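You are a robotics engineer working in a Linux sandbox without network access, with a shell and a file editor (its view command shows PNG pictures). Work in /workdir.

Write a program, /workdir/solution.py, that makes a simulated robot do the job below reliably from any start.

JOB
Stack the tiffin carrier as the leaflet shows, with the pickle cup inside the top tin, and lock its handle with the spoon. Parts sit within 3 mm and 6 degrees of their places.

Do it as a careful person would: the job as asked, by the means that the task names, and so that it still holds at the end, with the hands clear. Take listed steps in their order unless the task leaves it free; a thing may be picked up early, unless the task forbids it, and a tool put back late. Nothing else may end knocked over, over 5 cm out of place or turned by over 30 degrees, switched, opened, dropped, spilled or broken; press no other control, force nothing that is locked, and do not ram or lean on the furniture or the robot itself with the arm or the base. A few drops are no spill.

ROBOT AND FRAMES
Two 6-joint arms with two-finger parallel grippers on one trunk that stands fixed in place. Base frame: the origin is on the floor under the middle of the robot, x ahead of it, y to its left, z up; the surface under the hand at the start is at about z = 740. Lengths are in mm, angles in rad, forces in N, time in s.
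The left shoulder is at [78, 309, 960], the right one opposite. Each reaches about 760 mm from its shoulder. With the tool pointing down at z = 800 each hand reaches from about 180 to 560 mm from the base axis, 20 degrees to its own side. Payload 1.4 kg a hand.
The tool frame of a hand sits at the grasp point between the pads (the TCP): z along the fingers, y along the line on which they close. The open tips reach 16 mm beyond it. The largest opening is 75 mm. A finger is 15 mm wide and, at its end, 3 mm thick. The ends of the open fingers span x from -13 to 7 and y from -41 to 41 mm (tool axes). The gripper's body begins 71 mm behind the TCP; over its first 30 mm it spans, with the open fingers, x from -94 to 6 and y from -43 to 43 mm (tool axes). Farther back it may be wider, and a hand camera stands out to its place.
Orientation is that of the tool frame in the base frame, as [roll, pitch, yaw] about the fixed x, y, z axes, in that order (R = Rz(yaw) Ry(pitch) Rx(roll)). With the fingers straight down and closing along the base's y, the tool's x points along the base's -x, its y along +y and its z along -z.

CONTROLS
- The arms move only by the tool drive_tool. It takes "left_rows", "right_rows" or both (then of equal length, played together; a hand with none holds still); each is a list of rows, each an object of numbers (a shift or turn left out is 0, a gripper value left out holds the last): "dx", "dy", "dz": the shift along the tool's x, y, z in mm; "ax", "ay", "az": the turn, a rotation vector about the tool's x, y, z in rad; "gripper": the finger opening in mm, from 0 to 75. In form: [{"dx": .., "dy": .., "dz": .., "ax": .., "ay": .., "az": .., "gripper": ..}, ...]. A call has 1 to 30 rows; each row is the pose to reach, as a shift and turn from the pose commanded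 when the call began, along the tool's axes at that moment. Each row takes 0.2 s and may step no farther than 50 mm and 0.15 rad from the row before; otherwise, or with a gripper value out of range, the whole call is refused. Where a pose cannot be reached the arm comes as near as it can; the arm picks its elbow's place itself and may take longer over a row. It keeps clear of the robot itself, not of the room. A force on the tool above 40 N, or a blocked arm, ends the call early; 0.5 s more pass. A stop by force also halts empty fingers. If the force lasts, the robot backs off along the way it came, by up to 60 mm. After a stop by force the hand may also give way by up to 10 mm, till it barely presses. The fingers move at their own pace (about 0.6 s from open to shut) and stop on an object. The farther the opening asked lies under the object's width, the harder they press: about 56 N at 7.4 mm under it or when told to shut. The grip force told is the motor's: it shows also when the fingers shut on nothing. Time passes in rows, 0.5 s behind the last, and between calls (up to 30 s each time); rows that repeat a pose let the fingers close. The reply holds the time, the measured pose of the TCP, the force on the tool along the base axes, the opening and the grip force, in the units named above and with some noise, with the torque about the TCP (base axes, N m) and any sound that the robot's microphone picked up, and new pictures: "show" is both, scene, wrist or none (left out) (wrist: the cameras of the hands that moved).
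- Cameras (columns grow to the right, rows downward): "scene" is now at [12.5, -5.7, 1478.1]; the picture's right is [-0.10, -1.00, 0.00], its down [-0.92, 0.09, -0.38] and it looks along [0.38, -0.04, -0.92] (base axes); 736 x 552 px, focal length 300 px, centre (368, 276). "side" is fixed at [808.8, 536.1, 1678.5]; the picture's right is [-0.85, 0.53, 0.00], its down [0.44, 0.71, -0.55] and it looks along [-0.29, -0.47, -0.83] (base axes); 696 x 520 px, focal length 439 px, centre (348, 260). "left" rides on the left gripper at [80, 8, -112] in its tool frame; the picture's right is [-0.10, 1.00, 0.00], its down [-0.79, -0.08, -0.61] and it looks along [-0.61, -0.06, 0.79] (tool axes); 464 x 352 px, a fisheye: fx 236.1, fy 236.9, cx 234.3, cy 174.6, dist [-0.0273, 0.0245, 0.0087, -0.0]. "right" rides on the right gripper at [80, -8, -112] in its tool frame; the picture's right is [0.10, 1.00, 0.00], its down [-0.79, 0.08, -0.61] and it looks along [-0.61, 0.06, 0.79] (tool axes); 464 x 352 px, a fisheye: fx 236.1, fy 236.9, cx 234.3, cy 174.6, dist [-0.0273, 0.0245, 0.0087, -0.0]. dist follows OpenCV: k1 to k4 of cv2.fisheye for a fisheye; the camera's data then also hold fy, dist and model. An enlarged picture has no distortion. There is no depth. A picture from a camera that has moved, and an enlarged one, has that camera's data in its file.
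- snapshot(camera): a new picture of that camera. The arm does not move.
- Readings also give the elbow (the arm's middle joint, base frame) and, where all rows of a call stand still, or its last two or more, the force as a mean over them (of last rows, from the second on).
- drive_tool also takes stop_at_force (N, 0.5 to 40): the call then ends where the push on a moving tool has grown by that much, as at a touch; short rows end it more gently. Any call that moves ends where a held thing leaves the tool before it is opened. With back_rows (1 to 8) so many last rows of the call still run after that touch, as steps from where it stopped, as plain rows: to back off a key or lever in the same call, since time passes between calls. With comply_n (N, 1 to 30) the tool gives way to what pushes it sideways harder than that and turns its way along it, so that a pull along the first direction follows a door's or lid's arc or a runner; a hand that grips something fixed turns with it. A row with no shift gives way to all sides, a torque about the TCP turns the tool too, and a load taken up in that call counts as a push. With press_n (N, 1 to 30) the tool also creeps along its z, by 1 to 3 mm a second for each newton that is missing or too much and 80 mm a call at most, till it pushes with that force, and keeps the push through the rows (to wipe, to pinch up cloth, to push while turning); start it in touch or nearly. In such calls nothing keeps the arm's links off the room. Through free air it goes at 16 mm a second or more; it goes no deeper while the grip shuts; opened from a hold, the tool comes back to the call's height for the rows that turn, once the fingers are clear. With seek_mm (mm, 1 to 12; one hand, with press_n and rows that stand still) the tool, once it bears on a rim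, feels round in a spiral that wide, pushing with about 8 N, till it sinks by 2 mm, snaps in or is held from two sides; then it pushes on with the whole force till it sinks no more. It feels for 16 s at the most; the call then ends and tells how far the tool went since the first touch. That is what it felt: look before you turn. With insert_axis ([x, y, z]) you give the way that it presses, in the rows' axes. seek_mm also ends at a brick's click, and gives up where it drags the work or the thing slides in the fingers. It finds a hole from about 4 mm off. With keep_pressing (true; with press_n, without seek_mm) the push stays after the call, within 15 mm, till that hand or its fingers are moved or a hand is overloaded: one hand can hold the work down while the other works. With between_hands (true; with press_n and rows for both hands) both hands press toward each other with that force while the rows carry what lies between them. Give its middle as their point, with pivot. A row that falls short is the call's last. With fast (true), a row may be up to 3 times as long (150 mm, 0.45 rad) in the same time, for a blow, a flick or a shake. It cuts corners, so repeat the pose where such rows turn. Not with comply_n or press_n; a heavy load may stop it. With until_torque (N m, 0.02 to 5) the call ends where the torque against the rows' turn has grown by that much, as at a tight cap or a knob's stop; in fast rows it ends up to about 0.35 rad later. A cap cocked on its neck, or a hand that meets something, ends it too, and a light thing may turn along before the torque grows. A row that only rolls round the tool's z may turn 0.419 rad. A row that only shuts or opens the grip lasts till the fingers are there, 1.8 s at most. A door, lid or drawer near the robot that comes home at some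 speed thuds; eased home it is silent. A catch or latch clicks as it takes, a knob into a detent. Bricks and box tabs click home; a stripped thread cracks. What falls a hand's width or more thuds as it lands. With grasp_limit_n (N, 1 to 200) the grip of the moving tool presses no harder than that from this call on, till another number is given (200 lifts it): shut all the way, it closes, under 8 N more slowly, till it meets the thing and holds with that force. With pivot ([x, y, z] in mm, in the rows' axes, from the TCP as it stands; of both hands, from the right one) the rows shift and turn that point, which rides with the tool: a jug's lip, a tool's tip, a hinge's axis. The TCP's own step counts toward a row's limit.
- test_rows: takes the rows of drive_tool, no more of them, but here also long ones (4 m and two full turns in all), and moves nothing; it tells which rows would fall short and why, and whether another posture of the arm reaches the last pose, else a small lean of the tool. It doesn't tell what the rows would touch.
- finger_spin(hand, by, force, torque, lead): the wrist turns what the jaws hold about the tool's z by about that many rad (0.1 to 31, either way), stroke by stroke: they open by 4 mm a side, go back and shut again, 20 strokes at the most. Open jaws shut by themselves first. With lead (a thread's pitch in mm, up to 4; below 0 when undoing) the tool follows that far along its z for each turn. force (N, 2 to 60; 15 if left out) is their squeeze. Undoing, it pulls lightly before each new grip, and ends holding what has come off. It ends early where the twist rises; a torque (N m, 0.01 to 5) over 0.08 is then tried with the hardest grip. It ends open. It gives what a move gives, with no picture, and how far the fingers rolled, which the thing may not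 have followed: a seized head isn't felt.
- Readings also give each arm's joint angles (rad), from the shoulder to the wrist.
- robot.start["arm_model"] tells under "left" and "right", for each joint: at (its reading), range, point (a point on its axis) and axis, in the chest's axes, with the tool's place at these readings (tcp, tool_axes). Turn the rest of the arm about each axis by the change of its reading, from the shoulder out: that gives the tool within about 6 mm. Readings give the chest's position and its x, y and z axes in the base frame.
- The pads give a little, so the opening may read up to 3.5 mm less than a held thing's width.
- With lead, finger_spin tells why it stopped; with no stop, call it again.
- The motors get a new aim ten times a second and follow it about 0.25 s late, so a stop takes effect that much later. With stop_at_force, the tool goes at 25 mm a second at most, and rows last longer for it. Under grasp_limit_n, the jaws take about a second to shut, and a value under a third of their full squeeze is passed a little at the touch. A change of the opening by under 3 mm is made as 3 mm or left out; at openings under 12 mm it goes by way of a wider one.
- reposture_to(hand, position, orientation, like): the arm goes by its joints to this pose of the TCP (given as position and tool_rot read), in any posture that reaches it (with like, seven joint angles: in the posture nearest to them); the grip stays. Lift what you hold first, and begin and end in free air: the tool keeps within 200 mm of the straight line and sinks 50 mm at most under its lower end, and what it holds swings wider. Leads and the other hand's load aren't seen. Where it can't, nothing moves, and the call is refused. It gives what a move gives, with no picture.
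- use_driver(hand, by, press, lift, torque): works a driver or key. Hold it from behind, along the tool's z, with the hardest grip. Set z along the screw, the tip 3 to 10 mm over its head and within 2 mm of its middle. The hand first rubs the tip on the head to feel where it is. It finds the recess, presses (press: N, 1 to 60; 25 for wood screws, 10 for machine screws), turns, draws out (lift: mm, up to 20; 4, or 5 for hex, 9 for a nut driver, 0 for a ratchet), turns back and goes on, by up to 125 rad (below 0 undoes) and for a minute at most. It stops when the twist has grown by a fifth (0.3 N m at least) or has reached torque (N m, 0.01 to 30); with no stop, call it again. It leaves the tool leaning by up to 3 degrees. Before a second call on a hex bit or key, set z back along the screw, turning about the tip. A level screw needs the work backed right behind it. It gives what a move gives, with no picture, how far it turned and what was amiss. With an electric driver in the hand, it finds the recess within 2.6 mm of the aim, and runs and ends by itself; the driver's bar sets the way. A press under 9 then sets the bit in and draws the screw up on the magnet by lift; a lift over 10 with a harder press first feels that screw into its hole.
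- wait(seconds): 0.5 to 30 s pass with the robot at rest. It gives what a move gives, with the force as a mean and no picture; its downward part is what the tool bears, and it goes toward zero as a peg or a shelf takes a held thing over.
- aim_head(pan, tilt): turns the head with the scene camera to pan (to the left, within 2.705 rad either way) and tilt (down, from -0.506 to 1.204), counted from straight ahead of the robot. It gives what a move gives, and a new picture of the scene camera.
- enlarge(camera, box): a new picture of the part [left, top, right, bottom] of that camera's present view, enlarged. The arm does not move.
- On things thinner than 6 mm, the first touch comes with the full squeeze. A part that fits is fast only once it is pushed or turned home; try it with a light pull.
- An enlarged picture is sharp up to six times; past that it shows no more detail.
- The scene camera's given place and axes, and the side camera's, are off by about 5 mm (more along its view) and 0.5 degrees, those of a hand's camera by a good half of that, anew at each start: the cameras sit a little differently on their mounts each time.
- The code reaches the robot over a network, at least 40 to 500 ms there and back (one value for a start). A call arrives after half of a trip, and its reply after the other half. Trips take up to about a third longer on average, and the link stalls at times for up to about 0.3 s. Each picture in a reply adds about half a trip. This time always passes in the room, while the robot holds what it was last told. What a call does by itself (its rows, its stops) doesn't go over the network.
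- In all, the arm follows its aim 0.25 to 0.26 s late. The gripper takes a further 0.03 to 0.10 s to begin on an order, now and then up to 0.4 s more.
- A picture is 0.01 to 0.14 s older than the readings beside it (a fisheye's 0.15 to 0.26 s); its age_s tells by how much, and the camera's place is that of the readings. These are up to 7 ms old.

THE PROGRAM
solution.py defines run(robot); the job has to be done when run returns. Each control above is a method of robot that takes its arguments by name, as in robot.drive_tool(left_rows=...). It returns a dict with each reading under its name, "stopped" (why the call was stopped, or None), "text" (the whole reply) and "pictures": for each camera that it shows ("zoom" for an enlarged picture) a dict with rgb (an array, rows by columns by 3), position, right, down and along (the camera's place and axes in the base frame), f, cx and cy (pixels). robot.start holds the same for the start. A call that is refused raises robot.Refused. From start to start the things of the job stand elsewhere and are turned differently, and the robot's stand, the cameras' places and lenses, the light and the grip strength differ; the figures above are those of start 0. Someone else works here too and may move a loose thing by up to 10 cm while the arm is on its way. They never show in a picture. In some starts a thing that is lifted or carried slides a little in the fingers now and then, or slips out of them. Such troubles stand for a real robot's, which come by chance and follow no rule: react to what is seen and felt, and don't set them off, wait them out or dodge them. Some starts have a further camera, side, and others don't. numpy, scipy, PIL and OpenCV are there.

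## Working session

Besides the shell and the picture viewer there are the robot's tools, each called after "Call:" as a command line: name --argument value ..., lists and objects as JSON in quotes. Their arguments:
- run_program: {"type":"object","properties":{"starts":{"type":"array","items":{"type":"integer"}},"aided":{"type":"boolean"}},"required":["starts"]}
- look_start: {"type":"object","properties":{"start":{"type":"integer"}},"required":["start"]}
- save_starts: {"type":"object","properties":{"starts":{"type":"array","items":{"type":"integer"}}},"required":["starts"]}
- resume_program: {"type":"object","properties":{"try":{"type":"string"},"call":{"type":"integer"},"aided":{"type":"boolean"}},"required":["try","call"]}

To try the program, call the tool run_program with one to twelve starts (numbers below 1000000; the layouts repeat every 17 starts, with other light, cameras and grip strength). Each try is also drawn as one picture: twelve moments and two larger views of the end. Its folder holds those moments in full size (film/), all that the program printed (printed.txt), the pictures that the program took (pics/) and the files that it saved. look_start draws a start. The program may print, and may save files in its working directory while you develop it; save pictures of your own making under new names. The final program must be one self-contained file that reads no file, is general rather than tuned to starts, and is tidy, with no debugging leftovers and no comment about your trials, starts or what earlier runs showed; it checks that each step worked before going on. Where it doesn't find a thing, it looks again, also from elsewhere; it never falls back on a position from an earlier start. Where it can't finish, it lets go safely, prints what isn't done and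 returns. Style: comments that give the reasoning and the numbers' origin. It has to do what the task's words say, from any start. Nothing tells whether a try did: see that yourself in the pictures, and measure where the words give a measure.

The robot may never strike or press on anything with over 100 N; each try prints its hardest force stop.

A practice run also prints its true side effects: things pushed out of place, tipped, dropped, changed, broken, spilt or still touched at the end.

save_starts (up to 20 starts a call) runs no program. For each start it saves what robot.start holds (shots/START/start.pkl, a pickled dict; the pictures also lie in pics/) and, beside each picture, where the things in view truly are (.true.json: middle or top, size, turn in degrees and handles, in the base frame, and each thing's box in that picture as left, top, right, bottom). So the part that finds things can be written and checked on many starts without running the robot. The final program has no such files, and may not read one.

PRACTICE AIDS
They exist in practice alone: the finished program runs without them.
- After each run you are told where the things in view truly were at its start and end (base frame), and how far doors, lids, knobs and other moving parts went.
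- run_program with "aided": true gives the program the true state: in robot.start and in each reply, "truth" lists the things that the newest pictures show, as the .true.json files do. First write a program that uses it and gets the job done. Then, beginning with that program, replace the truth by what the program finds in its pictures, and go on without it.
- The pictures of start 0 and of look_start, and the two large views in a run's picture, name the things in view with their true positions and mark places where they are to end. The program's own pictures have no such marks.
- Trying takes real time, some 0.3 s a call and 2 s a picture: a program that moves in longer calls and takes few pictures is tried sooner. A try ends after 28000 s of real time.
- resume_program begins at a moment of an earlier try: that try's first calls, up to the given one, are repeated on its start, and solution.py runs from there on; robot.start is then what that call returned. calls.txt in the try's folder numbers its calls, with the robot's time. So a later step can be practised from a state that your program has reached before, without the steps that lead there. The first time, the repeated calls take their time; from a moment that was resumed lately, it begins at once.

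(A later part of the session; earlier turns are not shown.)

```bash
cd /workdir; ls; wc -l src/*
```

```text
bak
dev
exp
mk.sh
pics
runs
shots
solution.py
src
start0
tools
var
view
   172 src/10_geom.py
   547 src/20_vision.py
   348 src/30_plan.py
   230 src/40_arm.py
   301 src/50_bench.py
   648 src/60_job.py
  2246 total
```

```bash
cd /workdir; cat src/10_geom.py; cat src/20_vision.py
```

```text
import contextlib
import itertools
import re

import cv2
import numpy as np
from scipy.spatial.transform import Rotation

# ---------------------------------------------------------------- geometry
# Poses are 4 x 4 matrices in the base frame; lengths in mm, angles in rad.

DEG = np.pi / 180
X, Y, Z = np.eye(3)
FINGERS_DOWN = np.diag([-1.0, 1.0, -1.0])


def rot(vector):
    return Rotation.from_rotvec(vector).as_matrix()


def rotvec(matrix):
    return Rotation.from_matrix(matrix).as_rotvec()


def pose(position, rotation=np.eye(3)):
    result = np.eye(4)
    result[:3, :3], result[:3, 3] = rotation, position
    return result


def level(position, yaw=0.0):
    return pose(position, rot(Z * yaw))


def shifted(place, shift):
    result = place.copy()
    result[..., :3, 3] += shift
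    return result


def apply(place, points):
    """Points (n, 3) in the axes of one or many poses, told in the base frame."""
    return points @ np.swapaxes(place[..., :3, :3], -1, -2) + place[..., None, :3, 3]


def yaw_of(place):
    return np.arctan2(place[1, 0], place[0, 0])


def roll_of(place):
    return np.arctan2(place[2, 1], place[2, 2])


def tilt_of(place):
    return np.arccos(np.clip(place[2, 2], -1, 1))


def wrap(angle, period=2 * np.pi):
    return (angle + period / 2) % period - period / 2


def norm(vectors):
    return np.linalg.norm(vectors, axis=-1)


def unit(vectors):
    return vectors / np.maximum(norm(vectors), 1e-9)[..., None]


def turn_onto(a, b):
    """The smallest rotation that takes the direction a to the direction b."""
    axis = np.cross(a, b)
    return rot(unit(axis) * np.arctan2(norm(axis), a @ b))


def tool_axes(yaw, lean, roll=0.0):
    """Fingers down, leant about the closing line so that they point toward yaw."""
    return rot(Z * yaw) @ rot(X * roll) @ rot(-Y * lean) @ FINGERS_DOWN


def offset(a, b):
    """The shift and the turn, along the base axes, that lead from the pose a to the pose b."""
    return b[:3, 3] - a[:3, 3], rotvec(b[:3, :3] @ a[:3, :3].T)


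def apart(a, b, loose=np.zeros(3)):
    """How far two poses differ, in mm, counting only half along the loose direction.

    A degree counts as 1 mm, as it does at a tin's rim.
    """
    shift, turn = offset(a, b)
    return max(norm(shift - 0.5 * loose * (shift @ loose)), norm(turn) / DEG)


def between(a, b, share):
    shift, turn = offset(a, b)
    return pose(a[:3, 3] + share * shift, rot(share * turn) @ a[:3, :3])


inv = np.linalg.inv

# -------------------------------------------------------------- kinematics
# Link lengths and ranges are those of robot.start["arm_model"]. The joints here are
# swing, shoulder, elbow bend, wrist pitch, wrist side and roll, alike for both arms.

ARM_FOOT = {"left": np.array([60.0, 300.0, 960.0]), "right": np.array([60.0, -300.0, 960.0])}
SHOULDER_OUT, UPPER_ARM, FOREARM, WRIST_DROP = 20.0, 264.0, 252.24, 74.0
WRIST_IN_TOOL = np.array([-44.0, 0.0, -166.3])
FOREARM_KINK, LINK_RADIUS = 0.2402, 40.0
JOINT_LOW = np.array([-2.58, -1.536, 0.2, -1.536, -1.536, -2.059])  # bend 0 is singular
JOINT_HIGH = np.array([2.58, 2.059, 2.81, 1.536, 1.536, 2.059])


def joints_for(hand, tools):
    """Joint angles for one or many tool poses; too far away shows as bend 0."""
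    axes = tools[..., :3, :3]
    wrist = tools[..., :3, 3] + axes @ WRIST_IN_TOOL - ARM_FOOT[hand]
    swing = np.arctan2(wrist[..., 1], wrist[..., 0])
    c, s = np.cos(swing)[..., None], np.sin(swing)[..., None]
    upright = axes @ FINGERS_DOWN
    outward = c * upright[..., 0, :] + s * upright[..., 1, :]
    sideways = c * upright[..., 1, :] - s * upright[..., 0, :]
    pitch = np.arctan2(outward[..., 2], upright[..., 2, 2])
    side = -np.arcsin(np.clip(sideways[..., 2], -1, 1))
    roll = np.arctan2(sideways[..., 0], sideways[..., 1])
    out = norm(wrist[..., :2]) + WRIST_DROP * np.sin(pitch) - SHOULDER_OUT
    up = wrist[..., 2] + WRIST_DROP * np.cos(pitch)
    cosine = (out**2 + up**2 - UPPER_ARM**2 - FOREARM**2) / (2 * UPPER_ARM * FOREARM)
    bend = np.arccos(np.clip(cosine, -1, 1))
    shoulder = np.arctan2(out, up) - np.arctan2(
        FOREARM * np.sin(bend), UPPER_ARM + FOREARM * np.cos(bend))
    wrist_pitch = pitch - shoulder - bend - FOREARM_KINK + np.pi
    return np.stack([swing, shoulder, bend, wrist_pitch, side, roll], axis=-1)


def tools_at(hand, joints):
    """Tool poses for rows of joint angles."""
    swing, shoulder, bend, wrist_pitch, side, roll = np.atleast_2d(joints).T
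    pitch = wrist_pitch + shoulder + bend + FOREARM_KINK - np.pi
    out = (SHOULDER_OUT + UPPER_ARM * np.sin(shoulder) + FOREARM * np.sin(shoulder + bend)
           - WRIST_DROP * np.sin(pitch))
    up = (UPPER_ARM * np.cos(shoulder) + FOREARM * np.cos(shoulder + bend)
          - WRIST_DROP * np.cos(pitch))
    wrist = ARM_FOOT[hand] + np.column_stack([out * np.cos(swing), out * np.sin(swing), up])
    axes = (rot(np.outer(swing, Z)) @ rot(np.outer(pitch, Y)) @ rot(np.outer(side, X))
            @ rot(np.outer(roll, Z)) @ FINGERS_DOWN)
    tools = np.tile(np.eye(4), (len(swing), 1, 1))
    tools[:, :3, :3], tools[:, :3, 3] = axes, wrist - axes @ WRIST_IN_TOOL
    return tools


def link_points(hand, tools):
    """At each tool pose, middles of the wrist's jutting motor, of the wrist and of the forearm."""
    swing, shoulder, bend, wrist_pitch, *_ = joints_for(hand, tools).T[..., None]

    def along(angle):
        return np.sin(angle) * (np.cos(swing) * X + np.sin(swing) * Y) + np.cos(angle) * Z

    end = (ARM_FOOT[hand] + SHOULDER_OUT * along(np.pi / 2) + UPPER_ARM * along(shoulder)
           + FOREARM * along(shoulder + bend))
    wrist = apply(tools, WRIST_IN_TOOL[None])[:, 0]
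    slope = shoulder + bend + FOREARM_KINK
    middles = [wrist + 60 * along(slope + wrist_pitch - np.pi / 2), wrist, (wrist + end) / 2]
    middles += [end - back * along(slope) for back in range(0, 250, 48)]
    return np.stack(middles, axis=1)


def joint_room(hand, tools):
    """How far (rad) the tightest joint is from its end at these poses."""
    joints = joints_for(hand, tools)
    return np.minimum(joints - JOINT_LOW, JOINT_HIGH - joints).min(axis=-1)


# ------------------------------------------------------------------- parts
# Sizes measured on enlarged pictures. A part's origin is the middle of its foot, with x
# along the posts, lugs or slots; the spoon's is the middle of its axis, x toward the bowl.

TABLE = 740.0
POST_X, POST_TOP = 58.3, 177.0
SILL, WINDOW = 155.0, 7.5  # the lower edge and the side of each post's square window
HEIGHT = {"frame": 8.0, "tin": 48.0, "lid": 20.0, "cup": 23.0, "handle": 46.0, "spoon": 7.0}
RADIUS = {"frame": 60.0, "tin": 55.0, "lid": 55.0, "cup": 23.0}
ROUND = ("lid", "cup")
SHANK_RADIUS, BOWL = 2.5, 79.0
ON_REST = pose(21 * Z, rot(15 * DEG * X))  # how the spoon lies over the table, on its rest
OFF_REST = pose(4.5 * Z, rot(-DEG * Y))

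# Colour layers in which an edge is looked for; ANY takes a step either way in any of them.
PALE, TEAL, BRIGHT, BLACK, STEEL, ANY = range(6)

# An edge model is an array with a row for each sample: its point, half the stretch of edge
# that it stands for, the direction in which its layer falls, and the layer.


def edge_rows(points, along, falling, layer):
    points = np.atleast_2d(points)
    columns = [np.broadcast_to(v, points.shape) for v in (points, along, falling)]
    return np.column_stack(columns + [np.full(len(points), layer)])


def ring(radius, z, layer, falling=1, count=60):
    angles = (np.arange(count) + 0.5) * 2 * np.pi / count
    out = np.column_stack([np.cos(angles), np.sin(angles), np.zeros(count)])
    along = np.cross(Z, out) * min(1.5, np.pi * radius / count)
    return edge_rows(out * radius + Z * z, along, out * falling, layer)


def line(a, b, falling, layer, count):
    a, b = np.asarray(a, float), np.asarray(b, float)
    shares = (np.arange(count) + 0.5) / count
    return edge_rows(a + np.outer(shares, b - a), (b - a) * 0.35 / count, falling, layer)


def toward(edges, eye):
    """For samples on an upright wall round the z axis: how squarely it faces the eye."""
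    return np.sum(unit(edges[:, :2]) * unit(eye - edges[:, :3])[:, :2], axis=1)


def box_outline(middle, half, eye, layer, spacing, rounding=0.0, axes=(0, 1, 2)):
    """The edges of a box that form its outline as seen from the eye."""
    rows = [np.zeros((0, 10))]
    core = np.asarray(half, float) - rounding
    for axis, s, t in itertools.product(axes, (-1, 1), (-1, 1)):
        along, one, other = np.roll(np.eye(3), -axis, axis=0) * [[1], [s], [t]]
        centre = middle + (one + other) * core
        if ((eye - centre) @ one > 0) != ((eye - centre) @ other > 0):
            out = unit(np.cross(along, eye - centre))
            out *= np.sign(out @ (one + other))
            centre = centre + rounding * out
            count = int(2 * core[axis] / spacing)
            if count:
                rows.append(line(centre - along * core, centre + along * core, out, layer, count))
    return np.vstack(rows)


def sight_meets_box(points, eye, middle, half):
    sight = points - eye
    sight[np.abs(sight) < 1e-9] = 1e-9
    a, b = (np.subtract(middle, half) - eye) / sight, (np.add(middle, half) - eye) / sight
    return np.minimum(a, b).max(axis=1) < np.maximum(a, b).min(axis=1)


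def frame_edges(eye):
    rows = [EDGES["frame base"](eye)]
    for x in (-POST_X, POST_X):
        # The posts mirror the table, so their sides are faint; their flat tips shine.
        rows.append(box_outline(np.array([x, 0, 90]), (1.5, 7, 73), eye, ANY, 14, axes=(2,)))
        for s in (-1, 1):
            edge = x + 0.7 * s
            rows.append(line((edge, -3, POST_TOP), (edge, 3, POST_TOP), s * X, PALE, 3))
            rows.append(line((x - 0.5, 3 * s, POST_TOP), (x + 0.5, 3 * s, POST_TOP),
                             s * Y, PALE, 3))
    return np.vstack(rows)


def tin_edges(eye):
    lugs = []
    for s, t in itertools.product((-1, 1), repeat=2):
        lugs.append(line((56 * s, 8.2 * t, 42), (64 * s, 8.2 * t, 42), -t * Y, PALE, 3))
        lugs.append(line((56 * s, 11.2 * t, 42), (64 * s, 11.2 * t, 42), t * Y, PALE, 3))
        lugs.append(line((64 * s, 8.2 * t, 42), (64 * s, 11.2 * t, 42), s * X, PALE, 1))
    lugs = np.vstack(lugs)
    sight = eye - lugs[:, :3]
    at_rim = lugs[:, :2] + sight[:, :2] * 6 / np.maximum(sight[:, 2:], 1)
    return np.vstack([ring(55, 48, PALE, count=80), lugs[norm(at_rim) > 56]])


def lid_edges(eye):
    """The flange's top: against what lies behind it on the far side, else against shade."""
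    far, near = ring(55.1, 20, TEAL), ring(55.2, 20, BRIGHT)
    inner, knob = ring(49.4, 20, BRIGHT, falling=-1, count=40), ring(10, 14.3, BRIGHT, count=16)
    return np.vstack([far[toward(far, eye) < 0.08], near[toward(near, eye) >= 0.08],
                      inner[toward(inner, eye) < -0.1], knob[toward(knob, eye) > 0.1]])


def seated_lid_edges(eye):
    """From low down, the tin's bright rim outshines the flange's top; its foot shows better."""
    far, near = ring(55.1, 20, TEAL), ring(55, 17.7, TEAL)
    inner, knob = ring(49.4, 20, BRIGHT, falling=-1, count=48), ring(10, 14.3, BRIGHT, count=16)
    return np.vstack([far[toward(far, eye) < 0], near[toward(near, eye) >= 0],
                      inner, knob[toward(knob, eye) > 0.1]])


def handle_edges(eye):
    boxes = [((0, 0, 2.5), (55, 13.8, 2.5), 0), ((0, 0, 2.5), (8.9, 31.9, 2.5), 0),
             ((0, 0, 41.5), (8.8, 31.8, 4.5), 3.4)]
    for s in (-1, 1):
        boxes += [((65.85 * s, 0, 2.5), (4.85, 13.8, 2.5), 0),
                  ((0, 28.2 * s, 21), (8.8, 3.5, 17), 1.5)]
        boxes += [((58 * s, 10.95 * t, 2.5), (3, 2.85, 2.5), 0) for t in (-1, 1)]
    edges = np.vstack([box_outline(np.array(middle), half, eye, BLACK, 4.2, rounding)
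                       for middle, half, rounding in boxes])
    beside = edges[:, :3] + 1.6 * edges[:, 6:9]
    covered = [sight_meets_box(beside, eye, middle, half) for middle, half, _ in boxes]
    return edges[~np.any(covered, axis=0)]


def finger_edges(_):
    """The outline of the wide-open fingertips in their own hand's camera, in tool axes."""
    rows = []
    for s in (-1, 1):
        rows += [line((5, 38.2 * s, 16), (5, 40.4 * s, 16), Z, BLACK, 4),
                 line((5, 40.7 * s, 15), (5, 45.3 * s, -10), s * Y, BLACK, 8),
                 line((4, 37.75 * s, 16), (-7, 37.9 * s, 16), Z, BLACK, 3),
                 line((-10, 37.9 * s, 14), (-33.6, 37.9 * s, -20), -X, BLACK, 12)]
    return np.vstack(rows)


def shank_edges(eye):
    rise = np.arctan2(eye[2], eye[1])
    across = np.array([0, -np.sin(rise), np.cos(rise)])
    rows = [line(-100 * X - 0.4 * across, -100 * X + 0.4 * across, -X, STEEL, 2)]
    for s in (-1, 1):
        side = np.vstack([line((-100, 0.7, 0), (-94, SHANK_RADIUS, 0), s * across, STEEL, 2),
                          line((-94, SHANK_RADIUS, 0), (56, SHANK_RADIUS, 0), s * across, STEEL, 22)])
        # The shank is a mirror. Seen squarely, it is grey only where it throws the sight above
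        # the horizon; seen lengthwise, it is grey from side to side.
        lengthwise = np.abs(unit(eye - side[:, :3])[:, 0]) ** 3
        share = s * lengthwise + (1 - lengthwise) * np.sin((s + 1) * np.pi / 4 - rise / 2)
        for column in (1, 4):
            side[:, column:column + 2] = np.outer(side[:, column] * share, across[1:])
        rows.append(side)
    return np.vstack(rows)


def spoon_edges(eye):
    bowl = ring(1, 0.3, STEEL, count=36)
    bowl[:, :6] *= [21, 14, 1, 14, 9, 0]
    bowl[:, 0] += BOWL
    return np.vstack([shank_edges(eye), bowl[bowl[:, 0] > 59.5]])


# A model's name begins with its part's kind.
EDGES = {"frame": frame_edges, "frame base": lambda _: ring(RADIUS["frame"], HEIGHT["frame"], PALE),
         "tin": tin_edges, "lid": lid_edges, "lid in tin": seated_lid_edges,
         "cup": lambda _: ring(RADIUS["cup"], HEIGHT["cup"], PALE, count=48),
         "cup in tin": lambda _: ring(RADIUS["cup"], HEIGHT["cup"], BRIGHT, falling=-1, count=48),
         "handle": handle_edges, "spoon": spoon_edges, "spoon shank": shank_edges,
         "fingers": finger_edges}

# ------------------------------------------------------------------ vision


def camera_place(picture):
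    axes = np.column_stack([picture["right"], picture["down"], picture["along"]])
    return pose(picture["position"], Rotation.from_matrix(axes).as_matrix())


TABLE_COLOUR = np.array([100, 70, 64])  # a dull red, as the cameras show it on average


def is_table(rgb):
    r, g, b = np.moveaxis(rgb, -1, 0)
    return (g < 0.8 * r) & (g < 1.33 * b)


class View:
    """A picture without distortion, its camera's pose, and its colour layers."""

    def __init__(self, picture, place):
        self.place, self.f = place, picture["f"]
        self.centre = np.array([picture["cx"], picture["cy"]]) - 0.5
        rgb = picture["rgb"].astype(np.float32)
        self.size = np.array(rgb.shape[1::-1])
        # Exposure differs between cameras, so the table's red is brought to 100.
< truncated lines 366-447 >
... np.argmax(np.sqrt(peaks) * np.exp(-0.5 * (offsets / reach) ** 2), axis=1)
    a, b, c = before[rows, best], here[rows, best], after[rows, best]
    fraction = np.clip(0.5 * (c - a) / np.maximum(2 * b - a - c, 1e-6), -0.5, 0.5)
    return offsets[best] + pitch * fraction, peaks[rows, best]


class Fit:
    """A fitted pose; of the samples in view, `share` lie on a step, and `seen` of them all."""

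    def __init__(self, place, hits=0.0, shown=1, total=1):
        self.place, self.share, self.seen = place, hits / max(shown, 1), hits / total

    @property
    def good(self):
        return self.share > 0.5 and self.seen > 0.22


def spreads(sideways, height, tilt, turn, roll=None):
    """How far a guess may be off (mm, degrees): along its own x, y and z, and about them."""
    return np.array([sideways, sideways, height, (roll or tilt) * DEG, tilt * DEG, turn * DEG])


def spread_axes(guess):
    """Takes a shift and turn from the base axes to those of the guess, laid level."""
    return np.kron(np.eye(2), rot(-Z * yaw_of(guess)))


FREE = spreads(50, 12, 8, 15)
UNLEVELLED = spreads(50, 12, 0.6, 15)
STANDING = spreads(50, 0.2, 0.01, 15)
UPRIGHT = spreads(50, 0.4, 0.3, 15)  # for the frame, whose posts show the camera's tilt


def refine(place, sights, spread, reaches, prior=None):
    """Pulls edges onto the steps in (model, view, hiding bodies) triples: robust least squares."""
    prior = place if prior is None else prior
    stiffness = spread_axes(prior).T / np.square(spread) @ spread_axes(prior)
    if sights[0][0].startswith(ROUND):
        stiffness[3:, 3:] += 1e6 * np.outer(prior[:3, 2], prior[:3, 2])  # no spin shows
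    for reach in reaches:
        matches, shown, total = [], 0, 0
        for model, view, bodies in sights:
            drawn = Drawn(model, place, view, bodies)
            if len(drawn.pixels) < 8:
                return Fit(place)
            scale = view.scale_at(drawn.points.mean(axis=0))
            across, height = find_steps(view, drawn, max(reach * scale, 1.5))
            matches.append((view, apply(inv(place), drawn.points), drawn.normal / scale,
                            drawn.pixels + across[:, None] * drawn.normal,
                            np.minimum(height / 18, 1)))
            shown, total = shown + len(across), total + drawn.total
        for _ in range(4):
            astray = np.concatenate(offset(prior, place))
            matrix, pull, hits = stiffness.copy(), -stiffness @ astray, 0.0
            for view, local, normal, found, strength in matches:
                points = apply(place, local)
                pixels = view.project(points)
                miss = np.sum((found - pixels) * normal, axis=1)
                slope = np.column_stack([np.sum((view.project(points + 0.01 * axis) - pixels)
                                                * normal, axis=1) for axis in (X, Y, Z)]) / 0.01
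                slope = np.hstack([slope, np.cross(points - place[:3, 3], slope)])
                # Neighbouring samples err together, so each counts as good to 0.4 mm only.
                weight = strength / (1 + (2.5 * miss / reach) ** 2) ** 2 / 0.4**2
                matrix += slope.T @ (weight[:, None] * slope)
                pull += slope.T @ (weight * miss)
                hits += np.sum((strength > 0) * np.exp(-(miss / 0.6) ** 4))
            step = np.linalg.solve(matrix, pull)
            place = pose(place[:3, 3] + step[:3], rot(step[3:]) @ place[:3, :3])
    return Fit(place, hits, shown, total)


class Slopes:
    """A shrunken picture's gradients, for scoring many poses of a model quickly."""

    def __init__(self, view, cell):
        self.cell = max(cell, 1.0)
        blurred = cv2.GaussianBlur(view.layers, (0, 0), 0.7 * self.cell)
        columns, rows = (np.arange(0, n, self.cell) for n in view.size)
        down, right = np.gradient(sample(blurred, np.dstack(np.meshgrid(columns, rows))),
                                  axis=(0, 1))
        slopes = np.stack([right, down], axis=-1)
        self.slopes = np.pad(slopes[:, :, [PALE, TEAL, BRIGHT, BLACK, STEEL, BRIGHT]],
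                             ((1, 1), (1, 1), (0, 0), (0, 0)))

    def best_shift(self, drawn, span):
        """The best score of the drawn edges within span px either way, and its shift."""
        steps = np.arange(-int(span / self.cell), int(span / self.cell) + 1)
        cells = np.rint(drawn.pixels / self.cell).astype(int) + 1
        columns = np.clip(cells[:, :1] + steps, 0, self.slopes.shape[1] - 1)[:, None]
        rows = np.clip(cells[:, 1:] + steps, 0, self.slopes.shape[0] - 1)[:, :, None]
        layer = drawn.layer[:, None, None]
        fall = -np.einsum("nijk,nk->nij", self.slopes[rows, columns, layer], drawn.normal)
        score = np.clip(np.where(layer == ANY, np.abs(fall), fall) / 9, -0.3, 1).sum(axis=0)
        row, column = np.unravel_index(np.argmax(score), score.shape)
        return score[row, column] / drawn.total, steps[[column, row]] * self.cell


def spun(place, angle):
    return place @ level((0, 0, 0), angle)


def locate(kind, guess, view, span, spread=FREE, turn=8 * DEG, riders=(), bodies=()):
    """Finds a part within span mm and turn rad of a guess.

    riders are bodies that hide it and go with it (in its axes); bodies stay where they are.
    """
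    def hiding(place):
        return [apply(place, body) for body in riders] + list(bodies)

    # Only from close by does a wrong distance matter, and a shift change the part's looks.
    close = norm(guess[:3, 3] - view.eye) < 400 and spread[2] > 5
    depths = np.linspace(-0.75, 0.75, 7 if span > 15 else 3) * span if close else (0,)
    has_ring = kind not in ("handle", "spoon")
    turns = [0] if has_ring else np.linspace(-turn, turn, 2 * int(turn / (2.5 * DEG)) + 1)
    # The search goes by the plainest feature, which is the top or the spoon's bowl.
    pivot = pose(BOWL * X if close and kind == "spoon" else HEIGHT.get(kind.split()[0], 0) * Z)
    middle = guess @ pivot
    scale = view.scale_at(middle[:3, 3])
    coarse = Slopes(view, 1.5 * scale)
    for reach in (span, 5) if close else (span,):
        sight, tries = unit(middle[:3, 3] - view.eye), []
        for angle, depth in itertools.product(turns, depths):
            place = shifted(spun(middle, angle) @ inv(pivot), sight * depth)
            drawn = Drawn(kind, place, view, hiding(place))
            if len(drawn.pixels) >= 8:
                score, shift = coarse.best_shift(drawn, reach * scale)
                shift = view.place[:3, :2] @ shift / view.scale_at(middle[:3, 3] + sight * depth)
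                if not close:
                    shift -= sight * shift[2] / sight[2]
                tries.append((score, shifted(place, shift), shift))
        tries.sort(key=lambda t: -t[0])
        middle = shifted(middle, tries[0][2]) if tries else middle
    best = Fit(guess)
    plain = "frame base" if close and kind == "frame" else kind  # near posts catch on anything
    for place in [place for _, place, _ in tries[:3 if has_ring else 6]] + [guess]:
        rough = refine(place, [(plain, view, hiding(place))], spread, (3.5, 2.5, 1.6)).place
        fits = [refine(rough, [(kind, view, hiding(rough))], spread, (1.0, 0.8), place)]
        if turn and kind in ("tin", "frame"):
            # The ring is placed; the lugs or posts now tell the turn. That starts afresh from
            # the guess, for an edge may have been drawn to its neighbour.
            ringed = spun(rough, wrap(yaw_of(place) - yaw_of(rough)))
            fine, slack = Slopes(view, 0.7 * scale), 3 * scale * (kind == "frame")
            angle = max(np.arange(-turn, turn, DEG), key=lambda a: fine.best_shift(
                Drawn(kind, spun(ringed, a), view, hiding(ringed)), slack)[0])
            fits.append(refine(spun(ringed, angle), [(kind, view, hiding(ringed))], spread,
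                               (2.0, 1.4, 1.0, 0.8), prior=spun(place, angle)))
        for fit in fits[-1:] if kind == "tin" else fits:
            # A fit that strays far beyond the guess's spread has caught something else.
            astray = np.abs(spread_axes(guess) @ np.concatenate(offset(guess, fit.place))) / spread
            if fit.seen > best.seen and astray[2:5].max() < 3.5:
                best = fit
        if best.share > 0.85:
            break
    return best


def shank_shown(places, view, bodies):
    """For each pose of the spoon, how many mm of its shank are greyer than both their sides."""
    points = apply(places, np.outer(np.arange(-96, 54, 5), X))
    across = unit(np.cross(points - view.eye, places[:, None, :3, 0]))
    left, *middle, right = (sample(view.layers, view.project(points + side * across))[..., STEEL]
                            for side in (-3.8, -1.2, 0, 1.2, 3.8))
    ridge = np.max(middle, axis=0) - np.maximum(left, right)
    hidden = view.covered(view.project(points).reshape(-1, 2), bodies).reshape(ridge.shape)
    return 5 * np.sum(np.clip((ridge - 4) / 14, 0, 1) * ~hidden, axis=1)


def triangulate(place, sights, span, spread):
    """Slides each end of the spoon along the first view's sight till the second view agrees."""
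    (_, first, _), (_, second, bodies) = sights
    sight = unit(place[:3, 3] - first.eye)
    hinge = unit(np.cross(sight, place[:3, 0])) / 100  # a mm at the spoon's ends
    steps = np.array(list(itertools.product(np.arange(-span, span + 1), repeat=2)))
    tries = np.array([pose(place[:3, 3] + depth * sight, rot(tip * hinge) @ place[:3, :3])
                      for depth, tip in steps])
    score = shank_shown(tries, second, bodies) * np.exp(-0.1 * (norm(steps * [1, 1.5]) / span) ** 2)
    fit = refine(tries[np.argmax(score)], sights, spread, (2.0, 1.4, 1.0, 0.8), prior=place)
    return fit if shank_shown(fit.place[None], second, bodies)[0] > 22 else Fit(place)


class Plan:
    """A view laid flat on the table, CELL mm to the pixel, with x down the rows."""

    CELL = 3.0
    XS, YS = np.arange(90, 1020, CELL), np.arange(-850, 1000, CELL)
    # Each kind's colour, the height of its plainest face, and its half length and width.
    SHAPES = {"frame": ("steel", 8, 60, 60), "tin": ("steel", 48, 55, 55),
              "lid": ("teal", 14, 55, 55), "cup": ("steel", 23, 22, 22),
              "handle": ("black", 3, 71, 13), "spoon": ("steel", 20, 100, 14)}

    def __init__(self, view):
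        self.view = view
        r, g, b = np.moveaxis(view.rgb, -1, 0)
        grey = np.clip((g / (r + 1) - 0.74) / 0.14, 0, 1) * (g < 1.3 * r) * (g < 1.3 * b)
        colours = {"table": is_table(cv2.GaussianBlur(view.rgb, (0, 0), 1)),
                   "teal": np.clip((g - 1.2 * r) / 15, 0, 1),
                   "steel": grey * np.clip((g - 52) / 20, 0, 1),
                   "black": grey * np.clip((76 - g) / 15, 0, 1)}
        self.colours = {name: image.astype(np.float32) for name, image in colours.items()}

    def flat(self, colour, height=0.0):
        points = np.stack(np.meshgrid(self.XS, self.YS, [TABLE + height], indexing="ij"), -1)
        pixels = self.view.project(points[:, :, 0]).astype(np.float32)
        return cv2.remap(self.colours[colour], pixels, None, cv2.INTER_LINEAR)

    def stencil(self, kind, yaw):
        """Weights that give a shape's mean colour less that of a band round it."""
        _, _, length, width = self.SHAPES[kind]
        steps = np.arange(-(length + 12) // self.CELL, 1) * self.CELL
        x, y = np.meshgrid(*[np.r_[steps, -steps[-2::-1]]] * 2, indexing="ij")
        x, y = x * np.cos(yaw) + y * np.sin(yaw), y * np.cos(yaw) - x * np.sin(yaw)
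        if length == width:
            pieces = [np.hypot(x, y) - length]
        elif kind == "spoon":
            pieces = [np.hypot((x - BOWL) / 1.5, y) - width,
                      np.maximum(np.abs(x + 22) - 76, np.abs(y) - 2.2)]
        else:
            pieces = [np.maximum(np.abs(x) - length, np.abs(y) - width)]
        weights = 0.0
        for outside in pieces:
            inside, band = outside < 0, (outside > 3) & (outside < 10)
            weights += inside / inside.sum() - band / band.sum()
        return (weights / len(pieces)).astype(np.float32)

    def candidates(self, kind, count, lift=0.0):
        """Rough poses of up to count patches shaped and coloured like this kind, best first."""
        colour, height, length, width = self.SHAPES[kind]
        image = self.flat(colour, height + lift)
        yaws = ([0.0] if length == width else
                np.arange(0, 360, 2.5) * DEG if kind == "spoon" else np.arange(0, 180, 5) * DEG)
        score, best_yaw = np.full(image.shape, -1.0), np.zeros(image.shape)
        for yaw in yaws:
            match = cv2.filter2D(image, -1, self.stencil(kind, yaw))
            best_yaw[match > score] = yaw
            score = np.maximum(score, match)
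        # Parts have table round them; patches on the leaflet, the walls and the arms don't.
        side = 2 * int((length + 45) / self.CELL) + 1
        score *= np.minimum(cv2.blur(self.flat("table", height + lift), (side, side)) / 0.3, 1)
        found = []
        while len(found) < count and score.max() > 0.33:
            i, j = np.unravel_index(np.argmax(score), score.shape)
            place = level((self.XS[i], self.YS[j], TABLE + lift), best_yaw[i, j])
            found.append(place @ ON_REST if kind == "spoon" else place)
            score[np.hypot(self.XS[:, None] - self.XS[i], self.YS - self.YS[j]) < length + 20] = -1
        return found

    def patches(self, mask, least_area):
        """Bounds (x from, x to, y from, y to) of the connected patches of a flat mask."""
        _, _, stats, _ = cv2.connectedComponentsWithStats(mask.astype(np.uint8))
        return [(self.XS[i], self.XS[i + rows - 1], self.YS[j], self.YS[j + columns - 1])
                for j, i, columns, rows, area in stats[1:] if area * self.CELL**2 > least_area]

    def table_bounds(self):
        table = cv2.morphologyEx(self.flat("table"), cv2.MORPH_OPEN, np.ones((5, 5))) > 0.5
        bounds = np.array(self.patches(table, 1500)).reshape(-1, 4)
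        if not len(bounds):
            return None
        return bounds[:, 0].min(), bounds[:, 1].max(), bounds[:, 2].min(), bounds[:, 3].max()

    def tall_things(self, table):
        """Bounds of things on the table that are larger than any part, such as the leaflet."""
        side = 2 * int(64 / self.CELL) + 1
        solid = cv2.medianBlur((self.flat("table") < 0.5).astype(np.uint8), 5)
        solid = cv2.morphologyEx(solid, cv2.MORPH_OPEN, np.ones((side, side)))
        solid[(self.XS < 480) | (self.XS > table[1] - 25)] = 0  # nearer are the parked arms
        solid[:, (self.YS < table[2] + 25) | (self.YS > table[3] - 25)] = 0
        return self.patches(solid, 8000)

    def free_radius(self):
        """For each cell, how far it is to anything that isn't bare table."""
        table = cv2.medianBlur((self.flat("table") > 0.5).astype(np.uint8), 3)
        return cv2.distanceTransform(table, cv2.DIST_L2, 5) * self.CELL
```

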